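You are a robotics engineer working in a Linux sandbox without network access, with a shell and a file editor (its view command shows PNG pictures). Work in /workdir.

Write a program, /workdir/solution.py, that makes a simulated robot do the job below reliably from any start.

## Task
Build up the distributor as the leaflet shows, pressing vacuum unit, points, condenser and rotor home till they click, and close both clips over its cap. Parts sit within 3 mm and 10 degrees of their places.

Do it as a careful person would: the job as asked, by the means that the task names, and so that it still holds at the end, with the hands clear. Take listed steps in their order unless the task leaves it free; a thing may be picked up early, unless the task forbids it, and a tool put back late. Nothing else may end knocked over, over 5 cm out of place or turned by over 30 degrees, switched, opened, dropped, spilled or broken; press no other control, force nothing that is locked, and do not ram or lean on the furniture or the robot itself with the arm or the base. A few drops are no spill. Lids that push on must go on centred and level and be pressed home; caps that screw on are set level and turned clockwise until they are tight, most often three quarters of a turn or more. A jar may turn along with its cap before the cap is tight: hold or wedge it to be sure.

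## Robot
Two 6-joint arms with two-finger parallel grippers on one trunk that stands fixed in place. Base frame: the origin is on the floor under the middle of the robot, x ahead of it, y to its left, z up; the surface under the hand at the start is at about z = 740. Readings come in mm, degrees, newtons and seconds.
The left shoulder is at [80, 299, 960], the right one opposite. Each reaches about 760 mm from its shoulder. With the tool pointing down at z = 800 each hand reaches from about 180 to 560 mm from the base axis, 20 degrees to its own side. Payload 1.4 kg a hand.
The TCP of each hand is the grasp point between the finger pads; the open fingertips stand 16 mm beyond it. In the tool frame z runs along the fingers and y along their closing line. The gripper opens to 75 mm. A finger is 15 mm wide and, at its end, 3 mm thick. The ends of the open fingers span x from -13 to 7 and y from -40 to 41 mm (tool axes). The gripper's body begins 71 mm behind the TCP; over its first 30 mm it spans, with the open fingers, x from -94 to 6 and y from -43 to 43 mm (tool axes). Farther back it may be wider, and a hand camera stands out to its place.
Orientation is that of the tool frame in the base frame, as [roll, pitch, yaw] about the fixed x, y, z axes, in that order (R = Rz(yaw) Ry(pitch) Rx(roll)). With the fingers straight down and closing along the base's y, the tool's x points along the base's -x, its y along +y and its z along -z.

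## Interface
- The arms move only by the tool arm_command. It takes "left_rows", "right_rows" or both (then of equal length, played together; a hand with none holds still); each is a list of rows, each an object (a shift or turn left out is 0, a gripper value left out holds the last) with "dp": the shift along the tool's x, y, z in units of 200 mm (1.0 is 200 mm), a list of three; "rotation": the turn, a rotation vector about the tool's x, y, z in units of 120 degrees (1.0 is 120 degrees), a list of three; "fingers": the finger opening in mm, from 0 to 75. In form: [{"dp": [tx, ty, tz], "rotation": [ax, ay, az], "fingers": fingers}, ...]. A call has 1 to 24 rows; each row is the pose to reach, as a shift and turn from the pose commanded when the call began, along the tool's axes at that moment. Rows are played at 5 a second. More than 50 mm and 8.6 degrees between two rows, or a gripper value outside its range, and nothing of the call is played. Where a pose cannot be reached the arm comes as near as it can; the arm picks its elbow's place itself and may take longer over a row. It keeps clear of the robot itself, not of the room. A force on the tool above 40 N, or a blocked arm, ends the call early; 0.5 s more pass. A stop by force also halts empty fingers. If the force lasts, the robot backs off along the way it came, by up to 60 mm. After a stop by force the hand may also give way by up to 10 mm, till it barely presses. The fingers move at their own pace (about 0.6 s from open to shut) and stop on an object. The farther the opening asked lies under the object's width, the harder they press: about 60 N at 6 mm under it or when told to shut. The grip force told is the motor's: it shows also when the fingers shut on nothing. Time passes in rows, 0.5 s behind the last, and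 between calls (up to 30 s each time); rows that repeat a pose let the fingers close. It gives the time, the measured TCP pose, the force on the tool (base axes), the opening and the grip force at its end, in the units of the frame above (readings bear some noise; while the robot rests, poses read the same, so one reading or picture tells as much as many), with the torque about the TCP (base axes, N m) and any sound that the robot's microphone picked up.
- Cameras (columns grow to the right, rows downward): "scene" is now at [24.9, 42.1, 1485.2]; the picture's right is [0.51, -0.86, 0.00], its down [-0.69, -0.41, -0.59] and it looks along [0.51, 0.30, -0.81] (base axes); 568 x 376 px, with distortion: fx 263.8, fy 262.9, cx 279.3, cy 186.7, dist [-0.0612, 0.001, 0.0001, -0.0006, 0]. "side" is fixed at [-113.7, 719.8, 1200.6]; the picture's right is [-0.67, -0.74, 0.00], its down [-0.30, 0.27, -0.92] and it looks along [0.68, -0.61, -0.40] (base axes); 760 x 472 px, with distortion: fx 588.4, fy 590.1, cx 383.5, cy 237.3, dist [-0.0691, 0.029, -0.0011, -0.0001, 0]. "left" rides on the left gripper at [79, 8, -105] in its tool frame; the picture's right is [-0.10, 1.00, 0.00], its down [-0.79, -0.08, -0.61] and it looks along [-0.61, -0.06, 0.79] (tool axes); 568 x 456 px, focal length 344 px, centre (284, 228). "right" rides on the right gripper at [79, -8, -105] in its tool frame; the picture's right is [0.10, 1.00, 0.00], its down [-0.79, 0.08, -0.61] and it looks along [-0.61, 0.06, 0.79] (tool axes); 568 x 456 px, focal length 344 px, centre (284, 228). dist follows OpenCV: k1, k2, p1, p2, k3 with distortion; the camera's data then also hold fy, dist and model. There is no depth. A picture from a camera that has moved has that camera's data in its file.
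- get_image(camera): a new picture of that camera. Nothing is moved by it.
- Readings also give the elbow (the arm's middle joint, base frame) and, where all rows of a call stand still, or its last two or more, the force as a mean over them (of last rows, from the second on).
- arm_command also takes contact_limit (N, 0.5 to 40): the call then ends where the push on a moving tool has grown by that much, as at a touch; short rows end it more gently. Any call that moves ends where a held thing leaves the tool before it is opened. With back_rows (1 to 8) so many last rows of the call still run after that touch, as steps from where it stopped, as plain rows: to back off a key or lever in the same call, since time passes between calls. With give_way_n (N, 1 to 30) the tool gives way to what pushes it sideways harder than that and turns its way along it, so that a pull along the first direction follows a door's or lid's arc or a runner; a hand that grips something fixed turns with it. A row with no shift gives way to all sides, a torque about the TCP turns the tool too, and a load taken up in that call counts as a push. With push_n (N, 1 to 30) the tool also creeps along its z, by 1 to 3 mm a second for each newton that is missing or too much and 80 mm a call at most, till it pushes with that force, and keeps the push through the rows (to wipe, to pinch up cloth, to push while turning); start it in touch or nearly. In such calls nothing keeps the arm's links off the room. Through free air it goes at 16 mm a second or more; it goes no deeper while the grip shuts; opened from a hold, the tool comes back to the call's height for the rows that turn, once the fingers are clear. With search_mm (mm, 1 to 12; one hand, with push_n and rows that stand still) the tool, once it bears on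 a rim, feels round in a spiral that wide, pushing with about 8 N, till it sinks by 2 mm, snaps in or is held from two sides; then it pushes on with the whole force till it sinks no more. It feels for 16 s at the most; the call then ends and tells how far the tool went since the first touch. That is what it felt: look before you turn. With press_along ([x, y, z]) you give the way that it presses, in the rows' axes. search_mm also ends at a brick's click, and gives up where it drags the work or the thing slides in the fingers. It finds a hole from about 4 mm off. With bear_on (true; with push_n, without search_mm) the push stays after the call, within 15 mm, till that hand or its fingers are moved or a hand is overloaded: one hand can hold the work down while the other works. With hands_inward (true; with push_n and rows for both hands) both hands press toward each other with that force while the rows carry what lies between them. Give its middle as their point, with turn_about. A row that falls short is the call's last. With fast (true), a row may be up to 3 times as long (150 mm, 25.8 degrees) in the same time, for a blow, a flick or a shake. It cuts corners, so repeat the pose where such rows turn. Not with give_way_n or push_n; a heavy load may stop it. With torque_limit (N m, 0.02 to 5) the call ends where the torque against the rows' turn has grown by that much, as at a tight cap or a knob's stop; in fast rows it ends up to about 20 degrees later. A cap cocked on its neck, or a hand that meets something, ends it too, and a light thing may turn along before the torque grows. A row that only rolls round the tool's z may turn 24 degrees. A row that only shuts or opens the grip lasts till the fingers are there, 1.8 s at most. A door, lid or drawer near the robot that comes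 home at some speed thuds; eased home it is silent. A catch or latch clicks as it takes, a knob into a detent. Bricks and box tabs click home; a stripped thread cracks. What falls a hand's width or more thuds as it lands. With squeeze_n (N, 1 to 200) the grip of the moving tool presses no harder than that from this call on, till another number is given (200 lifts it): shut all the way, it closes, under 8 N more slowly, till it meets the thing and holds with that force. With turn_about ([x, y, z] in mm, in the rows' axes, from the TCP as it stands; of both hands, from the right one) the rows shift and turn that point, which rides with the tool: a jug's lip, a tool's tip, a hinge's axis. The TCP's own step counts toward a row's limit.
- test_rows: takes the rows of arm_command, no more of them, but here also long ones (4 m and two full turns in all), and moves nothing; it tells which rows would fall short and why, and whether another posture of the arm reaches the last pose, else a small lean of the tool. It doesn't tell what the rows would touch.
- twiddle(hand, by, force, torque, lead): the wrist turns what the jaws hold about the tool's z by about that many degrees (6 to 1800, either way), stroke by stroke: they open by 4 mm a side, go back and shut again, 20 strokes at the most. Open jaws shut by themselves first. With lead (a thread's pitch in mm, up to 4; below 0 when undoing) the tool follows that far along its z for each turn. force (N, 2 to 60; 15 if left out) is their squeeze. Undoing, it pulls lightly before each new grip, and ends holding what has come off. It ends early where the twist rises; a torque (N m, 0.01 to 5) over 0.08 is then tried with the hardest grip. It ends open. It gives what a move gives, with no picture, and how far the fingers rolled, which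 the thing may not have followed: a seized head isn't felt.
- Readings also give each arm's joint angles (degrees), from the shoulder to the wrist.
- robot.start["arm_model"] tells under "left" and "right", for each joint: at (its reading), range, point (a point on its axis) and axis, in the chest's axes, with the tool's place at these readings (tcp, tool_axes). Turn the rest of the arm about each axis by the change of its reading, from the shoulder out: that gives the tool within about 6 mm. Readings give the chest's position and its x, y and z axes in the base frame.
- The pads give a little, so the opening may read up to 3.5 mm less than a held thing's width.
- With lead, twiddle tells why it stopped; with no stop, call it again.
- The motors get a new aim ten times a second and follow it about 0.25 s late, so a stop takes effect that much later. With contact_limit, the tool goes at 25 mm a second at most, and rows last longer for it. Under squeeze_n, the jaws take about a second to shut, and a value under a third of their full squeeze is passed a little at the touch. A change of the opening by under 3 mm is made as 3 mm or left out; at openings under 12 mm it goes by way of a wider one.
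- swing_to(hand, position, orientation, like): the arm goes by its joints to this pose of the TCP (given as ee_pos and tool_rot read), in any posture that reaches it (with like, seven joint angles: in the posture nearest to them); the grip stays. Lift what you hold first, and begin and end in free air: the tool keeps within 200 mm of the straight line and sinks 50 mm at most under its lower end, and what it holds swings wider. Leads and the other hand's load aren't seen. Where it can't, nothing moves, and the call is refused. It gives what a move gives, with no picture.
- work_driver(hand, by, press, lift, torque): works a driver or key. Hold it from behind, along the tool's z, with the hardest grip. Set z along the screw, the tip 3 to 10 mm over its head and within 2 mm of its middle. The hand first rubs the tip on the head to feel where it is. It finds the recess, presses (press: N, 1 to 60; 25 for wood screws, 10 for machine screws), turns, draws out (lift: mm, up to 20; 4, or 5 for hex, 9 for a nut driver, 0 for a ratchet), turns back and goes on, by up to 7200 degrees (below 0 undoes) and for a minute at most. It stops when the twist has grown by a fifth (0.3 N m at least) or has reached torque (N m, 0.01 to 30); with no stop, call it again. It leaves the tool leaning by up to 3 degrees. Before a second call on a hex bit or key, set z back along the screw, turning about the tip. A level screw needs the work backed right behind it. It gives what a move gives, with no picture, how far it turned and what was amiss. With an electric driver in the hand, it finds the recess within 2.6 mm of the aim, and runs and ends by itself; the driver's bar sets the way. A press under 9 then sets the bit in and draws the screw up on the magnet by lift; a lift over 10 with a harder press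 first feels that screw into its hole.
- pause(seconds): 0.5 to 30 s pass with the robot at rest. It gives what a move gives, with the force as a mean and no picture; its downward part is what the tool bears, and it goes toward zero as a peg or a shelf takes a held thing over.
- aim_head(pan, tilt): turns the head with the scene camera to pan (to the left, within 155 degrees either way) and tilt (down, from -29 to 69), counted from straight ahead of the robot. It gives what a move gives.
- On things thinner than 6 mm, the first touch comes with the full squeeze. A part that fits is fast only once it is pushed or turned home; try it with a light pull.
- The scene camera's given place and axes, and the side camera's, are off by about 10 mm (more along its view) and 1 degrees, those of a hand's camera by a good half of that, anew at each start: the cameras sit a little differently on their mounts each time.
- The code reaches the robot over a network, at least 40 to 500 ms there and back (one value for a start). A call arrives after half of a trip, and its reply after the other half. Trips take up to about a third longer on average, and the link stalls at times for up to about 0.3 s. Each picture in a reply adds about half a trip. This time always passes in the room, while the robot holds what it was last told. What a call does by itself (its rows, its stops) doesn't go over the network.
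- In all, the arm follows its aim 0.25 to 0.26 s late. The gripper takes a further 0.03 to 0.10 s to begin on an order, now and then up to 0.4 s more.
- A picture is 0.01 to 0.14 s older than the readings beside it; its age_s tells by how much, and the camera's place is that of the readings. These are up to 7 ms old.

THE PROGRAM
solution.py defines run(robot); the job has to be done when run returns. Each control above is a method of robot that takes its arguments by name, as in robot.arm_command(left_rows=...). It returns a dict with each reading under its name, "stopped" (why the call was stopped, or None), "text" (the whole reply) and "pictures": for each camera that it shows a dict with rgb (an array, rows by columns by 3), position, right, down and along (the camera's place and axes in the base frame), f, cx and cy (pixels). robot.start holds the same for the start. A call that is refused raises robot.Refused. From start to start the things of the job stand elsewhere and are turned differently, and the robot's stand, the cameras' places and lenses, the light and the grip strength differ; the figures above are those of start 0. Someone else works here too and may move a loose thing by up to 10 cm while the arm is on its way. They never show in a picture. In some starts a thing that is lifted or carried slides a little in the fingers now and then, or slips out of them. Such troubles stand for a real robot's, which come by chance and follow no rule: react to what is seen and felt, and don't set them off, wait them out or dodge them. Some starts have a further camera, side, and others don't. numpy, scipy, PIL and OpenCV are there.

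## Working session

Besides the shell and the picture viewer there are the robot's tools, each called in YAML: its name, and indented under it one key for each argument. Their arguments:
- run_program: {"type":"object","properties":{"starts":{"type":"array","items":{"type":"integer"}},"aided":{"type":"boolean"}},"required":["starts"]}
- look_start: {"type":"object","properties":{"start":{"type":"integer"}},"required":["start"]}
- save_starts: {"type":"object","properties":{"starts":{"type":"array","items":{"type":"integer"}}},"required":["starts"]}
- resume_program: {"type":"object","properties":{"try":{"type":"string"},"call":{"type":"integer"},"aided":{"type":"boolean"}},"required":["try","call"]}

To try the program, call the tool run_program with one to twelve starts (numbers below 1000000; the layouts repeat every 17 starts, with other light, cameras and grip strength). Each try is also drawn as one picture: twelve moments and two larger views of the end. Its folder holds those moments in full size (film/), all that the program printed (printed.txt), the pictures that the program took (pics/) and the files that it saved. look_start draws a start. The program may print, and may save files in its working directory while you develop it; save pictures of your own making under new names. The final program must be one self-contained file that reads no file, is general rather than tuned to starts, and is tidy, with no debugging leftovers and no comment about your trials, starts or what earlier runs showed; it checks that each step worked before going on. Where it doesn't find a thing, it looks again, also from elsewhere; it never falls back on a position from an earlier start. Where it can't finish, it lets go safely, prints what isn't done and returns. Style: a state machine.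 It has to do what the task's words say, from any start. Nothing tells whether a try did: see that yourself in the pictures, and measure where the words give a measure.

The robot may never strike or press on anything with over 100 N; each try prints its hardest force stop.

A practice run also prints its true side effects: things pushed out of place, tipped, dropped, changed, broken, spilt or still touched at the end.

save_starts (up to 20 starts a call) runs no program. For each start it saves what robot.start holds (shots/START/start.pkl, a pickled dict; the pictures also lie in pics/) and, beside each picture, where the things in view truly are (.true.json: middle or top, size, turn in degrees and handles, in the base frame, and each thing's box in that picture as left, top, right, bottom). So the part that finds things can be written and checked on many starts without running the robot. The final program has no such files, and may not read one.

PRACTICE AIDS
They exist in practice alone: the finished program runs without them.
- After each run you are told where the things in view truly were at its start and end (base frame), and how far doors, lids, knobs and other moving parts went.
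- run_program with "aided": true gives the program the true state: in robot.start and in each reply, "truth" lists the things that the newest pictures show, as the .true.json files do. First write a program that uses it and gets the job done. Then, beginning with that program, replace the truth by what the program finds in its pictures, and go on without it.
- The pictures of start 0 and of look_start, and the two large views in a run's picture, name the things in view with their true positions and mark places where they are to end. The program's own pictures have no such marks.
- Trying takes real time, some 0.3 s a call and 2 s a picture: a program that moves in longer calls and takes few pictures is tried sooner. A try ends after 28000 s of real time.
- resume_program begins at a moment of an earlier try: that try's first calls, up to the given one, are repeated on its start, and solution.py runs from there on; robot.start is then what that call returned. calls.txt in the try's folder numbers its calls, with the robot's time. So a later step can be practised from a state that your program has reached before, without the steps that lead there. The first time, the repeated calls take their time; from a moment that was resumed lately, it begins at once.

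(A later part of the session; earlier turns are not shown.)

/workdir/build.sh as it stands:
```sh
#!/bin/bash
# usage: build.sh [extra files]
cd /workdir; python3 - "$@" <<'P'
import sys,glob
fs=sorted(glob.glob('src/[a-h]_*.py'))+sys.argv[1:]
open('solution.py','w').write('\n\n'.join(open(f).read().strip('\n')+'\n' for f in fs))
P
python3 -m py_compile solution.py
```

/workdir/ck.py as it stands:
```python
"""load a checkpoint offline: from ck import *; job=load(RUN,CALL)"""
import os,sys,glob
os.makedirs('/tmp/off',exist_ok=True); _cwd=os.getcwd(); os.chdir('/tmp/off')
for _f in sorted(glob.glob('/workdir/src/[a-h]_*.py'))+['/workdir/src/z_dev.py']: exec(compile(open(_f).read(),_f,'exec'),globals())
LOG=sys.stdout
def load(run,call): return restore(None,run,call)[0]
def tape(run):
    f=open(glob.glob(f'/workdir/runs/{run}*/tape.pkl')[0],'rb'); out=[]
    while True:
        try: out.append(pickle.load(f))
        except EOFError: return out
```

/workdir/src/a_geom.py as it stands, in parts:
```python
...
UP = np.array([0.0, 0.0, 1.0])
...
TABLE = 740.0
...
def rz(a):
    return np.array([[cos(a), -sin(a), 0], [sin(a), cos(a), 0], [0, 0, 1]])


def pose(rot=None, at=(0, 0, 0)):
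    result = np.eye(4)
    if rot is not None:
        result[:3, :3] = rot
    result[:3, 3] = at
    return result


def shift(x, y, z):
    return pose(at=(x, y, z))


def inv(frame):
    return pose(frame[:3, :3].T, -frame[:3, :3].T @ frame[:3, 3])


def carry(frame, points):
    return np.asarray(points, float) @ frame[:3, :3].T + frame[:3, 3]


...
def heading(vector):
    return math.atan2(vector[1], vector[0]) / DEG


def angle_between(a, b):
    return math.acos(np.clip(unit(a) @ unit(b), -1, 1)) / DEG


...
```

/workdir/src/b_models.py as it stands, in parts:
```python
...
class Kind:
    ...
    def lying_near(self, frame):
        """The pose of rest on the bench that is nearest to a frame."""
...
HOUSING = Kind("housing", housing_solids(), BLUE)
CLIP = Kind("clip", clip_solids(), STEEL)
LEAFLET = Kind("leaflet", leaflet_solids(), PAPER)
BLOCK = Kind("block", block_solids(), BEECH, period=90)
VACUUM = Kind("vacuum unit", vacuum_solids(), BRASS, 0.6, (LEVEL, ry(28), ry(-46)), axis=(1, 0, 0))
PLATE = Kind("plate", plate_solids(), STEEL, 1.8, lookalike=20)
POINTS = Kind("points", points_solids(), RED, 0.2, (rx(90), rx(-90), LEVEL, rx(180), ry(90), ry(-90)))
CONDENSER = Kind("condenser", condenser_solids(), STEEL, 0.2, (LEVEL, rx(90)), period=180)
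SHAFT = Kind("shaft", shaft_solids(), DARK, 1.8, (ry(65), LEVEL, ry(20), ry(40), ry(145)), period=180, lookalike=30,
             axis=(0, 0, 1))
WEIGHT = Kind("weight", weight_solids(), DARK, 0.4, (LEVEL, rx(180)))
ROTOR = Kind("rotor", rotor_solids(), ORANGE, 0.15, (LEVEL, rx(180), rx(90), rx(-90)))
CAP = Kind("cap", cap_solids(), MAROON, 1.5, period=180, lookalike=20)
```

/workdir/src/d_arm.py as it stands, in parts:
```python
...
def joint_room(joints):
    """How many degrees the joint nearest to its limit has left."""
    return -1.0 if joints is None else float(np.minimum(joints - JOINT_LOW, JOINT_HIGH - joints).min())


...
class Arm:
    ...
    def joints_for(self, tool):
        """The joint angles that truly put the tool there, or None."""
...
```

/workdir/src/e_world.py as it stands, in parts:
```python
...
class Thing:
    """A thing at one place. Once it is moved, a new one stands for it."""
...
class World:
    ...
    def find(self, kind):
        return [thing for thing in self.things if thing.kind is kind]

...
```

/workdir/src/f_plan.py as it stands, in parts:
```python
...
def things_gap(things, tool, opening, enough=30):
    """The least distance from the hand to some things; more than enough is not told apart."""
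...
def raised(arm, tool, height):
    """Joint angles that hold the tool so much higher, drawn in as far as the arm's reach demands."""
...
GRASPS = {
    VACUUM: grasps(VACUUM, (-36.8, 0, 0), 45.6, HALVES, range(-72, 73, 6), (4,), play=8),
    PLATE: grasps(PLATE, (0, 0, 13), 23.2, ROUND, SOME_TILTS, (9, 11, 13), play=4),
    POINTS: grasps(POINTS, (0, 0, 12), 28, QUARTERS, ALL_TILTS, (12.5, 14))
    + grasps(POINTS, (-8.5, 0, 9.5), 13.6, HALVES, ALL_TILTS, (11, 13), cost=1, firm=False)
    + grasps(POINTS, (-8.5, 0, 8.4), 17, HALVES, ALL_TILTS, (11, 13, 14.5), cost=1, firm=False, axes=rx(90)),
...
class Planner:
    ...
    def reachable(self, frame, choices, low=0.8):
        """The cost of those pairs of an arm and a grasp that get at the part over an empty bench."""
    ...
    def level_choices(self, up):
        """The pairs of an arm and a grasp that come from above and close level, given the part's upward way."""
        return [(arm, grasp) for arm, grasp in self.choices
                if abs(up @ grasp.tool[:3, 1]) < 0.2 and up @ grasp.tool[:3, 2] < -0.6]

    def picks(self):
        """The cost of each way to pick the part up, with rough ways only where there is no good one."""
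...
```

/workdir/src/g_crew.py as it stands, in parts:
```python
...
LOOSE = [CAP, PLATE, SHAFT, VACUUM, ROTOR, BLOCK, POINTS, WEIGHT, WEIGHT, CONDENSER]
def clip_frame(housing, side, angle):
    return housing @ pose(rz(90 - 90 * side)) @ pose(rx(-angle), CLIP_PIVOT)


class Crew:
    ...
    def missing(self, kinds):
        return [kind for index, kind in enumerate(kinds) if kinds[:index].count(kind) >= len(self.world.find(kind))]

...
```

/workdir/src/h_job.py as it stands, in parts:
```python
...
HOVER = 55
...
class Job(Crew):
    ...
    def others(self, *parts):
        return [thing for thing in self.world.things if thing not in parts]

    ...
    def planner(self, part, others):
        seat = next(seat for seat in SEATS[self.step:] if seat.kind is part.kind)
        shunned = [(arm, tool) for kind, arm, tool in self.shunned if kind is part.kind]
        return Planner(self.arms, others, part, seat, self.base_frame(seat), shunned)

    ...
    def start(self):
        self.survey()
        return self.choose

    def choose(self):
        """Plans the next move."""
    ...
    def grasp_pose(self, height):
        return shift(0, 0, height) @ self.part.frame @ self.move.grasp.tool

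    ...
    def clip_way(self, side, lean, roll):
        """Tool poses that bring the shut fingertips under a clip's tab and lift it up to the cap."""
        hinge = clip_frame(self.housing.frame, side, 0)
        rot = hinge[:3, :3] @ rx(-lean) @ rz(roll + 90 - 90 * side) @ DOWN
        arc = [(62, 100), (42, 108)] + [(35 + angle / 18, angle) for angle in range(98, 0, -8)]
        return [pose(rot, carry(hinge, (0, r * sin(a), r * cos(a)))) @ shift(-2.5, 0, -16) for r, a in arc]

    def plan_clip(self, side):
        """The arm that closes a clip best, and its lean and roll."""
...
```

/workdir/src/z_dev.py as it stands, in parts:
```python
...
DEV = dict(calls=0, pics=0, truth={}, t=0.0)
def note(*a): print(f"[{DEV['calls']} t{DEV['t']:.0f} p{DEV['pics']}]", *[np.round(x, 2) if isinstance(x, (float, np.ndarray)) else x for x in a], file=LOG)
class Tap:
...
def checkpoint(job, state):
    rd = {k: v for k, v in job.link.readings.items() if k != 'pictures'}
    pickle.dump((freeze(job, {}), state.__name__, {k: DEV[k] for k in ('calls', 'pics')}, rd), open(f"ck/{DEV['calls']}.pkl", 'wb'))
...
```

```bash
cd /workdir; cat > sim.py <<'P'
from ck import *
import json
os.chdir('/workdir')
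KN={'advance weight':WEIGHT,'breaker plate':PLATE,'breaker points':POINTS,'condenser':CONDENSER,'distributor cap':CAP,'distributor shaft':SHAFT,'rotor':ROTOR,'vacuum unit':VACUUM}
def layout(s):
    th={}
    for f in glob.glob(f'shots/{s}/pics/*.true.json'):
        for t in json.load(open(f))['things']: th[t['name'],tuple(t['centre'])]=t
    return list(th.values())
def build(s,rng):
    d=pickle.load(open(f'shots/{s}/start.pkl','rb')); job=Job(type('R',(),dict(start=d))); w=job.world; L=layout(s); job.floor=0
    l=[np.array(t['pivot']) for t in L if t['name']=='left spring clip'][0]; r=[np.array(t['pivot']) for t in L if t['name']=='right spring clip'][0]
    H=pose(rz(heading(l-r)-90),(*((l+r)/2)[:2],TABLE)); w.things+=[Thing(HOUSING,H)]+[Thing(CLIP,clip_frame(H,k,75)) for k in(1,-1)]
    lf=[t for t in L if 'distributor leaflet' in t['name']]
    w.things.append(Thing(LEAFLET,pose(rz(lf[0]['yaw']+90),(*lf[0]['centre'][:2],TABLE))@shift(-96,0,0) if lf else H@shift(150,0,0)))
    for t in L:
        if t['name'] in KN:
            k=KN[t['name']]; yaw=t['yaw']+90 if k not in(ROTOR,WEIGHT) else t['yaw']
            w.things.append(Thing(k,pose(rz(yaw+(rng.choice([0,180]) if k in(SHAFT,POINTS) else 0)),(*t['centre'][:2],TABLE))@k.rests[1 if k is SHAFT and t['tilt']<10 else 0]))
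    return job,H
if __name__=='__main__':
  for s in map(int,sys.argv[1:]):
    job,H=build(s%17,np.random.default_rng(s)); w=job.world; out=[]; T=time.time()
    for k in job.missing([k for k in LOOSE if k is not BLOCK]): out.append('no '+k.name); w.things.append(Thing(k,H@shift(-80,330-60*len(out),0)@k.rests[0]))
    while True:
        try: st=job.choose().__name__
        except Setback as e: out.append(f'FAIL {e}'); break
        if st=='close_clip':
            for side in (1,-1): a,l,r=job.plan_clip(side); out.append(f'clip{a.name[0].upper()}{l}/{r}')
            break
        if st!='approach': out.append(st); break
        m=job.move; part=m.part
        tl=lambda F:f"{angle_between((F@m.grasp.tool)[:3,2],-UP)*np.sign((F@m.grasp.tool)[2,0]*-1):.0f}"
        room=things_gap(job.others(part),part.frame@m.grasp.tool,m.grasp.opening)
        out.append(f"{part.kind.name[:4]}:{m.arm.name[0].upper()}{tl(part.frame)}/{tl(m.goal)}"+('' if m.grasp in GRASPS[part.kind] else '*')+(f'r{room:.0f}' if room<6 else '')+(f'({m.cost:.0f})' if m.final else '>')+('' if raised(m.arm,job.grasp_pose(0),HOVER) is not None else 'NOHOVER'))
        w.things.remove(part); part=Thing(part.kind,m.goal if m.final else part.kind.lying_near(m.goal)); w.things.append(part)
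        if m.final:
            job.step+=1; job.tries=0
            if job.step!=5: job.seated.append(part)
    print(s,f'{time.time()-T:.0f}s',' '.join(out),flush=True)
P
(python3 sim.py 0 1 2 3 4 5 6 7 8 > /tmp/s1.txt 2>&1 &  python3 sim.py 9 10 11 12 13 14 15 16 > /tmp/s2.txt 2>&1; wait); cat /tmp/s1.txt /tmp/s2.txt
```

```text
0 16s shaf:L-5/-5> vacu:L24/24(2) plat:L0/0(0) poin:L45/-45(6) cond:L0/0(0) shaf:L15/-50(5) shaf:L10/10(1) weig:L10/10(2) FAIL no way was found to seat the weight
1 24s vacu:L18/18(2) plat:L30/30(3) poin:L45/-45r4(9) cond:L0/0(0) shaf:L15/15> shaf:L15/-50(5) shaf:L10/10(1) weig:L20/20(4) weig:L20/20*r2> weig:L0/0(2) roto:L10/10(0) cap:R0/0> cap:L0/0(1) clipL45/-20 clipR55/0
2 17s vacu:L24/24(2) plat:L30/30(2) poin:R45/-21r5> poin:R9/9(0) cond:L36/36(4) shaf:R15/-50(5) shaf:R10/10(1) weig:R20/20(2) weig:L-10/-10*> weig:R10/10(1) roto:R0/0(0) cap:R0/0(0) clipL55/0 clipR55/0
3 76s vacu:R24/24(2) plat:R0/0(0) poin:R45/45*> poin:L36/36> poin:L27/27> poin:L27/27> poin:L27/27> poin:L27/27> poin:L27/27> poin:L27/27> poin:L27/27> poin:L27/27> poin:L27/27> poin:L27/27> poin:L27/27> poin:L27/27> poin:L27/27> poin:L27/27> poin:L27/27> poin:L27/27> poin:L27/27> poin:L27/27> poin:L27/27> poin:L27/27> poin:L27/27> poin:L27/27> give_up
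4 11s vacu:L24/24(2) plat:L-10/-10(1) poin:L45/-45(7) cond:L9/9r2(4) shaf:R15/-50(5) shaf:L10/10(2) weig:R20/20(2) weig:R20/20(2) roto:L-10/-10(1) cap:R30/30(7) clipL55/0 clipR55/0
5 30s vacu:L24/24(2) plat:L0/0(0) poin:L18/18> poin:R-27/39> poin:L0/0(0) cond:L0/0(0) shaf:L-5/-5r5> shaf:L45/-20(4) shaf:L10/10(1) weig:L0/0(1) weig:L20/20(3) FAIL no way was found to seat the rotor
Traceback (most recent call last):
  File "/workdir/sim.py", line 29, in <module>
    for side in (1,-1): a,l,r=job.plan_clip(side); out.append(f'clip{a.name[0].upper()}{l}/{r}')
                              ~~~~~~~~~~~~~^^^^^^
  File "/workdir/src/h_job.py", line 392, in plan_clip
    raise Setback("a clip is out of reach")
ck.Setback: a clip is out of reach
9 22s vacu:L24/24(2) plat:R48/48*> plat:L0/0(0) poin:L36/36r3> poin:R-18/48> poin:L-0/0(0) cond:L9/9(1) shaf:L0/0(1) shaf:L0/0(1) weig:L0/0(1) weig:R10/10> weig:L0/0(2) roto:R40/40(5) cap:L-10/-10(1) clipL55/0 clipR55/0
10 17s weig:L-10/-10> vacu:L24/24(2) plat:L-10/-10(1) poin:L45/-45(7) cond:L18/18(2) shaf:R-5/-5> shaf:L15/-50(5) shaf:L-10/-10(2) weig:L20/20(3) weig:L20/20r5(5) roto:L-10/-10(0) cap:R20/20> cap:L-10/-10(2) clipL55/0 clipR55/0
Traceback (most recent call last):
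  File "/workdir/sim.py", line 29, in <module>
    for side in (1,-1): a,l,r=job.plan_clip(side); out.append(f'clip{a.name[0].upper()}{l}/{r}')
                              ~~~~~~~~~~~~~^^^^^^
  File "/workdir/src/h_job.py", line 392, in plan_clip
    raise Setback("a clip is out of reach")
ck.Setback: a clip is out of reach
```

```bash
cd /workdir; cat > t21.py <<'P'
from sim import *
for s in range(17):
    job,H=build(s,np.random.default_rng(s)); lf=job.world.find(LEAFLET)[0]
    print(s,'H',H[:2,3].round(),round(heading(H[:,0])),'leaf',carry(inv(H),lf.frame[:3,3])[:2].round(),end=' ')
    for side in (1,-1):
        print('|',side,end=' ')
        for arm in job.arms:
            for lean in (55,45,35):
                r=max(min(joint_room(arm.joints_for(t)) for t in job.clip_way(side,lean,roll)) for roll in range(-60,61,20))
                print(f'{arm.name[0]}{lean}:{r:.0f}',end=' ')
    print()
for s,kind in ((0,WEIGHT),(5,ROTOR)):
    job,H=build(s,np.random.default_rng(s))
    for part in job.world.find(kind):
        P=job.planner(part,job.others(part)); pk=P.picks(); lv=P.level_choices(part.frame[2,:3]); rc=P.reachable(part.frame,lv)
        print(s,kind.name,part.middle,carry(inv(H),part.middle),len(rc),len(pk),min(pk.values(),default=None),'best room',max([P.room(part.frame@g.tool,g.opening,40*UP) for a,g in rc],default=None))
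P
python3 t21.py
```

```text
0 H [513. 175.] 0 leaf [150.   0.] | 1 l55:5 l45:15 l35:19 r55:-1 r45:-1 r35:-1 | -1 l55:-1 l45:-1 l35:-1 r55:29 r45:20 r35:3 
1 H [513. 175.] 0 leaf [150.   0.] | 1 l55:5 l45:15 l35:19 r55:-1 r45:-1 r35:-1 | -1 l55:-1 l45:-1 l35:-1 r55:29 r45:20 r35:3 
2 H [463. -75.] 0 leaf [150.   0.] | 1 l55:36 l45:46 l35:48 r55:-1 r45:-1 r35:-1 | -1 l55:-1 l45:-1 l35:-1 r55:33 r45:41 r35:41 
3 H [ 486. -310.] -45 leaf [160. -37.] | 1 l55:-1 l45:-1 l35:-1 r55:-1 r45:-1 r35:-1 | -1 l55:-1 l45:-1 l35:-1 r55:34 r45:44 r35:55 
4 H [463.  25.] 0 leaf [123.  15.] | 1 l55:33 l45:43 l35:45 r55:-1 r45:-1 r35:-1 | -1 l55:-1 l45:-1 l35:-1 r55:34 r45:45 r35:46 
5 H [513. 175.] 0 leaf [150.   0.] | 1 l55:5 l45:15 l35:19 r55:-1 r45:-1 r35:-1 | -1 l55:-1 l45:-1 l35:-1 r55:29 r45:20 r35:3 
6 H [513. 225.] 0 leaf [150.   0.] | 1 l55:-1 l45:3 l35:12 r55:-1 r45:-1 r35:-1 | -1 l55:-1 l45:-1 l35:-1 r55:10 r45:-1 r35:-1 
7 H [513. 175.] 0 leaf [150.   0.] | 1 l55:5 l45:15 l35:19 r55:-1 r45:-1 r35:-1 | -1 l55:-1 l45:-1 l35:-1 r55:29 r45:20 r35:3 
8 H [413.  75.] 0 leaf [168.   0.] | 1 l55:33 l45:43 l35:48 r55:-1 r45:-1 r35:-1 | -1 l55:-1 l45:-1 l35:-1 r55:37 r45:47 r35:55 
9 H [513. 125.] 0 leaf [150.   0.] | 1 l55:18 l45:24 l35:25 r55:-1 r45:-1 r35:-1 | -1 l55:-1 l45:-1 l35:-1 r55:36 r45:29 r35:26 
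10 H [513.  75.] 0 leaf [150.   0.] | 1 l55:30 l45:31 l35:31 r55:-1 r45:-1 r35:-1 | -1 l55:-1 l45:-1 l35:-1 r55:36 r45:37 r35:33 
11 H [513. 225.] 0 leaf [150.   0.] | 1 l55:-1 l45:3 l35:12 r55:-1 r45:-1 r35:-1 | -1 l55:-1 l45:-1 l35:-1 r55:10 r45:-1 r35:-1 
12 H [413. -25.] 0 leaf [163.  10.] | 1 l55:35 l45:45 l35:54 r55:-1 r45:-1 r35:-1 | -1 l55:-1 l45:-1 l35:-1 r55:33 r45:43 r35:51 
13 H [463.  75.] 0 leaf [168.   0.] | 1 l55:33 l45:41 l35:41 r55:-1 r45:-1 r35:-1 | -1 l55:-1 l45:-1 l35:-1 r55:36 r45:46 r35:48 
14 H [ 486. -310.] -45 leaf [150.  -0.] | 1 l55:-1 l45:-1 l35:-1 r55:-1 r45:-1 r35:-1 | -1 l55:-1 l45:-1 l35:-1 r55:34 r45:44 r35:55 
15 H [513. 125.] 0 leaf [150.   0.] | 1 l55:18 l45:24 l35:25 r55:-1 r45:-1 r35:-1 | -1 l55:-1 l45:-1 l35:-1 r55:36 r45:29 r35:26 
16 H [513. 175.] 0 leaf [150.   0.] | 1 l55:5 l45:15 l35:19 r55:-1 r45:-1 r35:-1 | -1 l55:-1 l45:-1 l35:-1 r55:29 r45:20 r35:3 
0 weight [577.  300.  744.3] [ 64.  125.    4.3] 19 15 0.6959847594533397 best room 10
0 weight [571.   90.  744.3] [ 58.  -85.    4.3] 5 0 None best room -4.446396072848131
5 rotor [619.   120.   748.95] [106.   -55.     8.95] 17 0 None best room 0.0
```

```bash
cd /workdir; cat > exp/survey.py <<'Q'
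def run(robot):
    import traceback
    tap = Tap(robot); t = time.process_time(); job = Job(tap)
    try:
        state = job.start(); DEV['calls0'] = DEV['calls']; checkpoint(job, state)
    except Exception: note(traceback.format_exc()); print(traceback.format_exc()[-300:])
    print('calls', DEV['calls'], 'pics', DEV['pics'], 'cpu', round(time.process_time() - t), 'missing', [k.name for k in job.missing(LOOSE)])
Q
./build.sh src/z_dev.py exp/survey.py
```

```text
(no output)
```

run_program:
  starts: [0,1,2,3,5,6,7,8]

```text
start 0: the program ran to its end; ended at 93 s after 28 calls; force stops 0; side effects: none; picture: runs/035_start0/film.png
truly, at the start (base frame, mm): breaker plate middle [429.0, 418.0, 749.0], turned 0.0 degrees; distributor shaft middle [379.0, 137.0, 762.0], turned 63.0 degrees; advance weight middle [577.0, 300.0, 744.0], turned -10.0 degrees; advance weight middle [571.0, 90.0, 744.0], turned -10.0 degrees; distributor cap middle [418.0, -71.0, 790.0], turned -145.0 degrees; vacuum unit middle [373.0, 313.0, 763.0], turned -110.0 degrees; breaker points middle [519.0, 464.0, 747.0], turned 4.0 degrees; condenser middle [306.0, 320.0, 748.0], turned 35.0 degrees; rotor middle [441.0, 41.0, 749.0], turned 94.0 degrees; left spring clip middle [513.0, 256.0, 812.0], turned to 75.0 degrees (shut 0.0, open 75.0); right spring clip middle [513.0, 94.0, 812.0], turned to 75.0 degrees (shut 0.0, open 75.0)
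truly, at the end (base frame, mm): breaker plate middle [429.0, 418.0, 749.0], turned 0.0 degrees; distributor shaft middle [379.0, 137.0, 762.0], turned 63.0 degrees; advance weight middle [577.0, 300.0, 744.0], turned -10.0 degrees; advance weight middle [571.0, 90.0, 744.0], turned -10.0 degrees; distributor cap middle [418.0, -71.0, 790.0], turned -145.0 degrees; vacuum unit middle [373.0, 313.0, 763.0], turned -110.0 degrees; breaker points middle [519.0, 464.0, 747.0], turned 4.0 degrees; condenser middle [306.0, 320.0, 748.0], turned 35.0 degrees; rotor middle [441.0, 41.0, 749.0], turned 94.0 degrees; brass thrust washer middle [398.0, -435.0, 744.0], turned -90.0 degrees; right spring clip middle [513.0, 94.0, 812.0], turned to 75.0 degrees (shut 0.0, open 75.0); zinc anode middle [398.0, -510.0, 747.0], turned -90.0 degrees; new propeller middle [523.0, -500.0, 757.0], turned -90.0 degrees; left spring clip middle [513.0, 256.0, 812.0], turned to 75.0 degrees (shut 0.0, open 75.0); jerky middle [408.0, 730.0, 750.0], turned 0.0 degrees
truly, parts that move: left spring clip turns from 0 (shut) to 75 (open) degrees: 75 at the start, 75 to 75 on the way, 75 at the end; right spring clip turns from 0 (shut) to 75 (open) degrees: 75 at the start, 75 to 75 on the way, 75 at the end
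calls 28 pics 11 cpu 25 missing []

start 1: the program ran to its end; ended at 75 s after 28 calls; force stops 0; side effects: none; picture: runs/035_start1/film.png
truly, at the start (base frame, mm): breaker plate middle [619.0, 206.0, 749.0], turned -92.0 degrees; distributor shaft middle [433.0, 30.0, 762.0], turned -88.0 degrees; advance weight middle [599.0, 395.0, 744.0], turned -115.0 degrees; advance weight middle [544.0, 66.0, 744.0], turned 132.0 degrees; distributor cap middle [444.0, -189.0, 790.0], turned -174.0 degrees; vacuum unit middle [321.0, 315.0, 763.0], turned -98.0 degrees; breaker points middle [427.0, 166.0, 747.0], turned -8.0 degrees; condenser middle [465.0, 346.0, 748.0], turned -9.0 degrees; rotor middle [371.0, 137.0, 749.0], turned -162.0 degrees; brass thrust washer middle [398.0, -435.0, 744.0], turned -90.0 degrees; left spring clip middle [513.0, 256.0, 812.0], turned to 75.0 degrees (shut 0.0, open 75.0); zinc anode middle [398.0, -510.0, 747.0], turned -90.0 degrees; right spring clip middle [513.0, 94.0, 812.0], turned to 75.0 degrees (shut 0.0, open 75.0); new propeller middle [523.0, -500.0, 757.0], turned -90.0 degrees
truly, at the end (base frame, mm): breaker plate middle [619.0, 206.0, 749.0], turned -92.0 degrees; distributor shaft middle [433.0, 30.0, 762.0], turned -88.0 degrees; advance weight middle [599.0, 395.0, 744.0], turned -115.0 degrees; advance weight middle [544.0, 66.0, 744.0], turned 132.0 degrees; distributor cap middle [444.0, -189.0, 790.0], turned -174.0 degrees; vacuum unit middle [321.0, 315.0, 763.0], turned -98.0 degrees; breaker points middle [427.0, 166.0, 747.0], turned -8.0 degrees; condenser middle [465.0, 346.0, 748.0], turned -9.0 degrees; rotor middle [371.0, 137.0, 749.0], turned -162.0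 degrees; brass thrust washer middle [398.0, -435.0, 744.0], turned -90.0 degrees; right spring clip middle [513.0, 94.0, 812.0], turned to 75.0 degrees (shut 0.0, open 75.0); new propeller middle [523.0, -500.0, 757.0], turned -90.0 degrees; zinc anode middle [398.0, -510.0, 747.0], turned -90.0 degrees; left spring clip middle [513.0, 256.0, 812.0], turned to 75.0 degrees (shut 0.0, open 75.0); jerky middle [408.0, 730.0, 750.0], turned 0.0 degrees
truly, parts that move: left spring clip turns from 0 (shut) to 75 (open) degrees: 75 at the start, 75 to 75 on the way, 75 at the end; right spring clip turns from 0 (shut) to 75 (open) degrees: 75 at the start, 75 to 75 on the way, 75 at the end
calls 28 pics 11 cpu 16 missing []

start 2: the program ran to its end; ended at 86 s after 32 calls; force stops 0; side effects: none; picture: runs/035_start2/film.png
truly, at the start (base frame, mm): breaker plate middle [394.0, 172.0, 749.0], turned 64.0 degrees; distributor shaft middle [362.0, -277.0, 762.0], turned -99.0 degrees; advance weight middle [378.0, -79.0, 744.0], turned 79.0 degrees; advance weight middle [478.0, -227.0, 744.0], turned -37.0 degrees; distributor cap middle [402.0, -398.0, 790.0], turned -102.0 degrees; vacuum unit middle [335.0, 39.0, 763.0], turned -110.0 degrees; breaker points middle [565.0, -24.0, 747.0], turned -86.0 degrees; condenser middle [540.0, 64.0, 748.0], turned 83.0 degrees; rotor middle [317.0, -117.0, 749.0], turned -102.0 degrees; right spring clip middle [463.0, -156.0, 812.0], turned to 75.0 degrees (shut 0.0, open 75.0); left spring clip middle [463.0, 7.0, 812.0], turned to 75.0 degrees (shut 0.0, open 75.0)
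truly, at the end (base frame, mm): breaker plate middle [394.0, 172.0, 749.0], turned 64.0 degrees; distributor shaft middle [362.0, -277.0, 762.0], turned -99.0 degrees; advance weight middle [378.0, -79.0, 744.0], turned 79.0 degrees; advance weight middle [478.0, -227.0, 744.0], turned -37.0 degrees; distributor cap middle [402.0, -398.0, 790.0], turned -102.0 degrees; vacuum unit middle [335.0, 39.0, 763.0], turned -110.0 degrees; breaker points middle [565.0, -24.0, 747.0], turned -86.0 degrees; condenser middle [540.0, 64.0, 748.0], turned 83.0 degrees; rotor middle [317.0, -117.0, 749.0], turned -102.0 degrees; jerky middle [358.0, 480.0, 750.0], turned 0.0 degrees; smoked cheese middle [513.0, 480.0, 751.0], turned 0.0 degrees; brass thrust washer middle [348.0, -685.0, 744.0], turned -90.0 degrees; green gift box inner wall middle [423.0, 594.0, 741.0], turned to -0.0 degrees (shut 90.0, open 0.0); green gift box left front ear middle [310.0, 654.0, 741.0], turned to -0.0 degrees (shut 90.0, open 0.0); left spring clip middle [463.0, 7.0, 812.0], turned to 75.0 degrees (shut 0.0, open 75.0); right spring clip middle [463.0, -156.0, 812.0], turned to 75.0 degrees (shut 0.0, open 75.0)
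truly, parts that move: right spring clip turns from 0 (shut) to 75 (open) degrees: 75 at the start, 75 to 75 on the way, 75 at the end; left spring clip turns from 0 (shut) to 75 (open) degrees: 75 at the start, 75 to 75 on the way, 75 at the end; green gift box inner wall turns from 90 (shut) to 0 (open) degrees: -0 at the start, -0 to -0 on the way, -0 at the end; green gift box wall top turns from 90 (shut) to 0 (open) degrees: -0 at the start, -0 to -0 on the way, -0 at the end; green gift box left front ear turns from 90 (shut) to 0 (open) degrees: -0 at the start, -0 to -0 on the way, -0 at the end
calls 32 pics 13 cpu 18 missing []

start 3: the program ran to its end; ended at 95 s after 39 calls; force stops 0; side effects: none; picture: runs/035_start3/film.png
truly, at the start (base frame, mm): breaker plate middle [328.0, -244.0, 749.0], turned 73.0 degrees; distributor shaft middle [381.0, -463.0, 762.0], turned -88.0 degrees; advance weight middle [552.0, -394.0, 744.0], turned -153.0 degrees; advance weight middle [418.0, -291.0, 744.0], turned 76.0 degrees; distributor cap middle [221.0, -477.0, 790.0], turned -105.0 degrees; vacuum unit middle [496.0, -79.0, 763.0], turned -117.0 degrees; breaker points middle [724.0, -183.0, 747.0], turned -75.0 degrees; condenser middle [694.0, -261.0, 748.0], turned -20.0 degrees; rotor middle [276.0, -608.0, 749.0], turned -27.0 degrees; right spring clip middle [429.0, -367.0, 812.0], turned to 75.0 degrees (shut 0.0, open 75.0); left spring clip middle [544.0, -252.0, 812.0], turned to 75.0 degrees (shut 0.0, open 75.0); distributor leaflet middle [641.0, -517.0, 873.0], turned -135.0 degrees
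truly, at the end (base frame, mm): breaker plate middle [328.0, -244.0, 749.0], turned 73.0 degrees; distributor shaft middle [381.0, -463.0, 762.0], turned -88.0 degrees; advance weight middle [552.0, -394.0, 744.0], turned -153.0 degrees; advance weight middle [418.0, -291.0, 744.0], turned 76.0 degrees; distributor cap middle [221.0, -477.0, 790.0], turned -105.0 degrees; vacuum unit middle [496.0, -79.0, 763.0], turned -117.0 degrees; breaker points middle [724.0, -183.0, 747.0], turned -75.0 degrees; condenser middle [694.0, -261.0, 748.0], turned -20.0 degrees; rotor middle [276.0, -608.0, 749.0], turned -27.0 degrees; brass thrust washer middle [-26.0, -660.0, 744.0], turned -135.0 degrees; right spring clip middle [429.0, -367.0, 812.0], turned to 75.0 degrees (shut 0.0, open 75.0); new propeller middle [16.0, -794.0, 757.0], turned -135.0 degrees; zinc anode middle [-79.0, -713.0, 747.0], turned -135.0 degrees
truly, parts that move: right spring clip turns from 0 (shut) to 75 (open) degrees: 75 at the start, 75 to 75 on the way, 75 at the end; left spring clip turns from 0 (shut) to 75 (open) degrees: 75 at the start, 75 to 75 on the way, 75 at the end
calls 39 pics 14 cpu 15 missing []

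start 5: the program ran to its end; ended at 80 s after 26 calls; force stops 0; side effects: none; picture: runs/035_start5/film.png
truly, at the start (base frame, mm): breaker plate middle [452.0, 23.0, 749.0], turned 99.0 degrees; distributor shaft middle [502.0, 331.0, 762.0], turned 47.0 degrees; advance weight middle [311.0, 51.0, 744.0], turned -68.0 degrees; advance weight middle [465.0, -100.0, 744.0], turned -167.0 degrees; distributor cap middle [611.0, -120.0, 790.0], turned 76.0 degrees; vacuum unit middle [349.0, 314.0, 763.0], turned -86.0 degrees; breaker points middle [419.0, 244.0, 747.0], turned 126.0 degrees; condenser middle [407.0, 453.0, 748.0], turned 147.0 degrees; rotor middle [619.0, 120.0, 749.0], turned -78.0 degrees; right spring clip middle [513.0, 94.0, 812.0], turned to 75.0 degrees (shut 0.0, open 75.0); left spring clip middle [513.0, 256.0, 812.0], turned to 75.0 degrees (shut 0.0, open 75.0)
truly, at the end (base frame, mm): breaker plate middle [452.0, 23.0, 749.0], turned 99.0 degrees; distributor shaft middle [502.0, 331.0, 762.0], turned 47.0 degrees; advance weight middle [311.0, 51.0, 744.0], turned -68.0 degrees; advance weight middle [465.0, -100.0, 744.0], turned -167.0 degrees; distributor cap middle [611.0, -120.0, 790.0], turned 76.0 degrees; vacuum unit middle [349.0, 314.0, 763.0], turned -86.0 degrees; breaker points middle [419.0, 244.0, 747.0], turned 126.0 degrees; condenser middle [407.0, 453.0, 748.0], turned 147.0 degrees; rotor middle [619.0, 120.0, 749.0], turned -78.0 degrees; brass thrust washer middle [398.0, -435.0, 744.0], turned -90.0 degrees; new propeller middle [523.0, -500.0, 757.0], turned -90.0 degrees; zinc anode middle [398.0, -510.0, 747.0], turned -90.0 degrees; right spring clip middle [513.0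, 94.0, 812.0], turned to 75.0 degrees (shut 0.0, open 75.0); left spring clip middle [513.0, 256.0, 812.0], turned to 75.0 degrees (shut 0.0, open 75.0); jerky middle [408.0, 730.0, 750.0], turned 0.0 degrees
truly, parts that move: right spring clip turns from 0 (shut) to 75 (open) degrees: 75 at the start, 75 to 75 on the way, 75 at the end; left spring clip turns from 0 (shut) to 75 (open) degrees: 75 at the start, 75 to 75 on the way, 75 at the end
calls 26 pics 11 cpu 16 missing []

start 6: the program ran to its end; ended at 179 s after 74 calls; force stops 0; side effects: none; picture: runs/035_start6/film.png
truly, at the start (base frame, mm): breaker plate middle [350.0, 252.0, 749.0], turned 50.0 degrees; distributor shaft middle [393.0, 87.0, 762.0], turned -140.0 degrees; advance weight middle [401.0, -22.0, 744.0], turned 149.0 degrees; advance weight middle [384.0, 57.0, 744.0], turned -107.0 degrees; distributor cap middle [525.0, 42.0, 790.0], turned -122.0 degrees; vacuum unit middle [495.0, 347.0, 763.0], turned -116.0 degrees; breaker points middle [436.0, 281.0, 747.0], turned 13.0 degrees; condenser middle [408.0, 344.0, 748.0], turned -136.0 degrees; rotor middle [597.0, 280.0, 749.0], turned -49.0 degrees; left spring clip middle [513.0, 306.0, 812.0], turned to 75.0 degrees (shut 0.0, open 75.0); right spring clip middle [513.0, 144.0, 812.0], turned to 75.0 degrees (shut 0.0, open 75.0)
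truly, at the end (base frame, mm): breaker plate middle [350.0, 252.0, 749.0], turned 50.0 degrees; distributor shaft middle [393.0, 87.0, 762.0], turned -140.0 degrees; advance weight middle [401.0, -22.0, 744.0], turned 149.0 degrees; advance weight middle [384.0, 57.0, 744.0], turned -107.0 degrees; distributor cap middle [525.0, 42.0, 790.0], turned -122.0 degrees; vacuum unit middle [495.0, 347.0, 763.0], turned -116.0 degrees; breaker points middle [436.0, 281.0, 747.0], turned 13.0 degrees; condenser middle [408.0, 344.0, 748.0], turned -136.0 degrees; rotor middle [597.0, 280.0, 749.0], turned -49.0 degrees; left spring clip middle [513.0, 306.0, 812.0], turned to 75.0 degrees (shut 0.0, open 75.0); right spring clip middle [513.0, 144.0, 812.0], turned to 75.0 degrees (shut 0.0, open 75.0); zinc anode middle [398.0, -460.0, 747.0], turned -90.0 degrees; brass thrust washer middle [398.0, -385.0, 744.0], turned -90.0 degrees; new propeller middle [523.0, -450.0, 757.0], turned -90.0 degrees
truly, parts that move: left spring clip turns from 0 (shut) to 75 (open) degrees: 75 at the start, 75 to 75 on the way, 75 at the end; right spring clip turns from 0 (shut) to 75 (open) degrees: 75 at the start, 75 to 75 on the way, 75 at the end; green gift box inner wall turns from 90 (shut) to 0 (open) degrees: -0 at the start, -0 to -0 on the way, -0 at the end
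calls 74 pics 30 cpu 22 missing ['block']

start 7: the program ran to its end; ended at 84 s after 34 calls; force stops 0; side effects: none; picture: runs/035_start7/film.png
truly, at the start (base frame, mm): breaker plate middle [379.0, 177.0, 749.0], turned 141.0 degrees; distributor shaft middle [494.0, 19.0, 762.0], turned -162.0 degrees; advance weight middle [317.0, 79.0, 744.0], turned -57.0 degrees; advance weight middle [411.0, -110.0, 744.0], turned 47.0 degrees; distributor cap middle [662.0, -164.0, 790.0], turned -38.0 degrees; vacuum unit middle [399.0, 305.0, 763.0], turned -65.0 degrees; breaker points middle [509.0, 493.0, 747.0], turned -167.0 degrees; condenser middle [595.0, 304.0, 748.0], turned -122.0 degrees; rotor middle [610.0, 96.0, 749.0], turned 40.0 degrees; brass thrust washer middle [398.0, -435.0, 744.0], turned -90.0 degrees; zinc anode middle [398.0, -510.0, 747.0], turned -90.0 degrees; left spring clip middle [513.0, 257.0, 812.0], turned to 75.0 degrees (shut 0.0, open 75.0); new propeller middle [523.0, -500.0, 757.0], turned -90.0 degrees; right spring clip middle [513.0, 94.0, 812.0], turned to 75.0 degrees (shut 0.0, open 75.0)
truly, at the end (base frame, mm): breaker plate middle [379.0, 177.0, 749.0], turned 141.0 degrees; distributor shaft middle [494.0, 19.0, 762.0], turned -162.0 degrees; advance weight middle [317.0, 79.0, 744.0], turned -57.0 degrees; advance weight middle [411.0, -110.0, 744.0], turned 47.0 degrees; distributor cap middle [662.0, -164.0, 790.0], turned -38.0 degrees; vacuum unit middle [399.0, 305.0, 763.0], turned -65.0 degrees; breaker points middle [509.0, 493.0, 747.0], turned -167.0 degrees; condenser middle [595.0, 304.0, 748.0], turned -122.0 degrees; rotor middle [610.0, 96.0, 749.0], turned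 40.0 degrees; brass thrust washer middle [398.0, -435.0, 744.0], turned -90.0 degrees; new propeller middle [523.0, -500.0, 757.0], turned -90.0 degrees; right spring clip middle [513.0, 94.0, 812.0], turned to 75.0 degrees (shut 0.0, open 75.0); zinc anode middle [398.0, -510.0, 747.0], turned -90.0 degrees; left spring clip middle [513.0, 257.0, 812.0], turned to 75.0 degrees (shut 0.0, open 75.0)
truly, parts that move: left spring clip turns from 0 (shut) to 75 (open) degrees: 75 at the start, 75 to 75 on the way, 75 at the end; right spring clip turns from 0 (shut) to 75 (open) degrees: 75 at the start, 75 to 75 on the way, 75 at the end; green gift box inner wall turns from 90 (shut) to 0 (open) degrees: -0 at the start, -0 to -0 on the way, -0 at the end
calls 34 pics 14 cpu 14 missing []

start 8: the program ran to its end; ended at 116 s after 40 calls; force stops 0; side effects: none; picture: runs/035_start8/film.png
truly, at the start (base frame, mm): breaker plate middle [483.0, 243.0, 749.0], turned -45.0 degrees; distributor shaft middle [368.0, -78.0, 763.0], turned -125.0 degrees; advance weight middle [525.0, 6.0, 744.0], turned 177.0 degrees; advance weight middle [238.0, -88.0, 744.0], turned -144.0 degrees; distributor cap middle [337.0, -260.0, 790.0], turned -148.0 degrees; vacuum unit middle [283.0, 139.0, 763.0], turned -67.0 degrees; breaker points middle [327.0, 246.0, 747.0], turned -44.0 degrees; condenser middle [426.0, 469.0, 748.0], turned -103.0 degrees; rotor middle [526.0, -152.0, 749.0], turned 150.0 degrees; left spring clip middle [413.0, 156.0, 812.0], turned to 75.0 degrees (shut 0.0, open 75.0); right spring clip middle [413.0, -6.0, 812.0], turned to 75.0 degrees (shut 0.0, open 75.0); distributor leaflet middle [677.0, 75.0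, 873.0], turned -90.0 degrees
truly, at the end (base frame, mm): breaker plate middle [483.0, 243.0, 749.0], turned -45.0 degrees; distributor shaft middle [368.0, -78.0, 763.0], turned -125.0 degrees; advance weight middle [525.0, 6.0, 744.0], turned 177.0 degrees; advance weight middle [238.0, -88.0, 744.0], turned -144.0 degrees; distributor cap middle [337.0, -260.0, 790.0], turned -148.0 degrees; vacuum unit middle [283.0, 139.0, 763.0], turned -67.0 degrees; breaker points middle [327.0, 246.0, 747.0], turned -44.0 degrees; condenser middle [426.0, 469.0, 748.0], turned -103.0 degrees; rotor middle [526.0, -152.0, 749.0], turned 150.0 degrees; smoked cheese middle [463.0, 630.0, 751.0], turned 0.0 degrees; jerky middle [308.0, 630.0, 750.0], turned 0.0 degrees; brass thrust washer middle [298.0, -535.0, 744.0], turned -90.0 degrees; zinc anode middle [298.0, -610.0, 747.0], turned -90.0 degrees; left spring clip middle [413.0, 156.0, 812.0], turned to 75.0 degrees (shut 0.0, open 75.0); green gift box inner wall middle [373.0, 744.0, 741.0], turned to -0.0 degrees (shut 90.0, open 0.0); new propeller middle [423.0, -600.0, 757.0], turned -90.0 degrees
truly, parts that move: left spring clip turns from 0 (shut) to 75 (open) degrees: 75 at the start, 75 to 75 on the way, 75 at the end; right spring clip turns from 0 (shut) to 75 (open) degrees: 75 at the start, 75 to 75 on the way, 75 at the end; green gift box inner wall turns from 90 (shut) to 0 (open) degrees: -0 at the start, -0 to -0 on the way, -0 at the end; green gift box left front ear turns from 90 (shut) to 0 (open) degrees: -0 at the start, -0 to -0 on the way, -0 at the end; green gift box wall top turns from 90 (shut) to 0 (open) degrees: -0 at the start, -0 to -0 on the way, -0 at the end; green gift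 box front wall turns from 90 (shut) to 0 (open) degrees: -0 at the start, -0 to -0 on the way, -0 at the end
calls 40 pics 16 cpu 20 missing []
```

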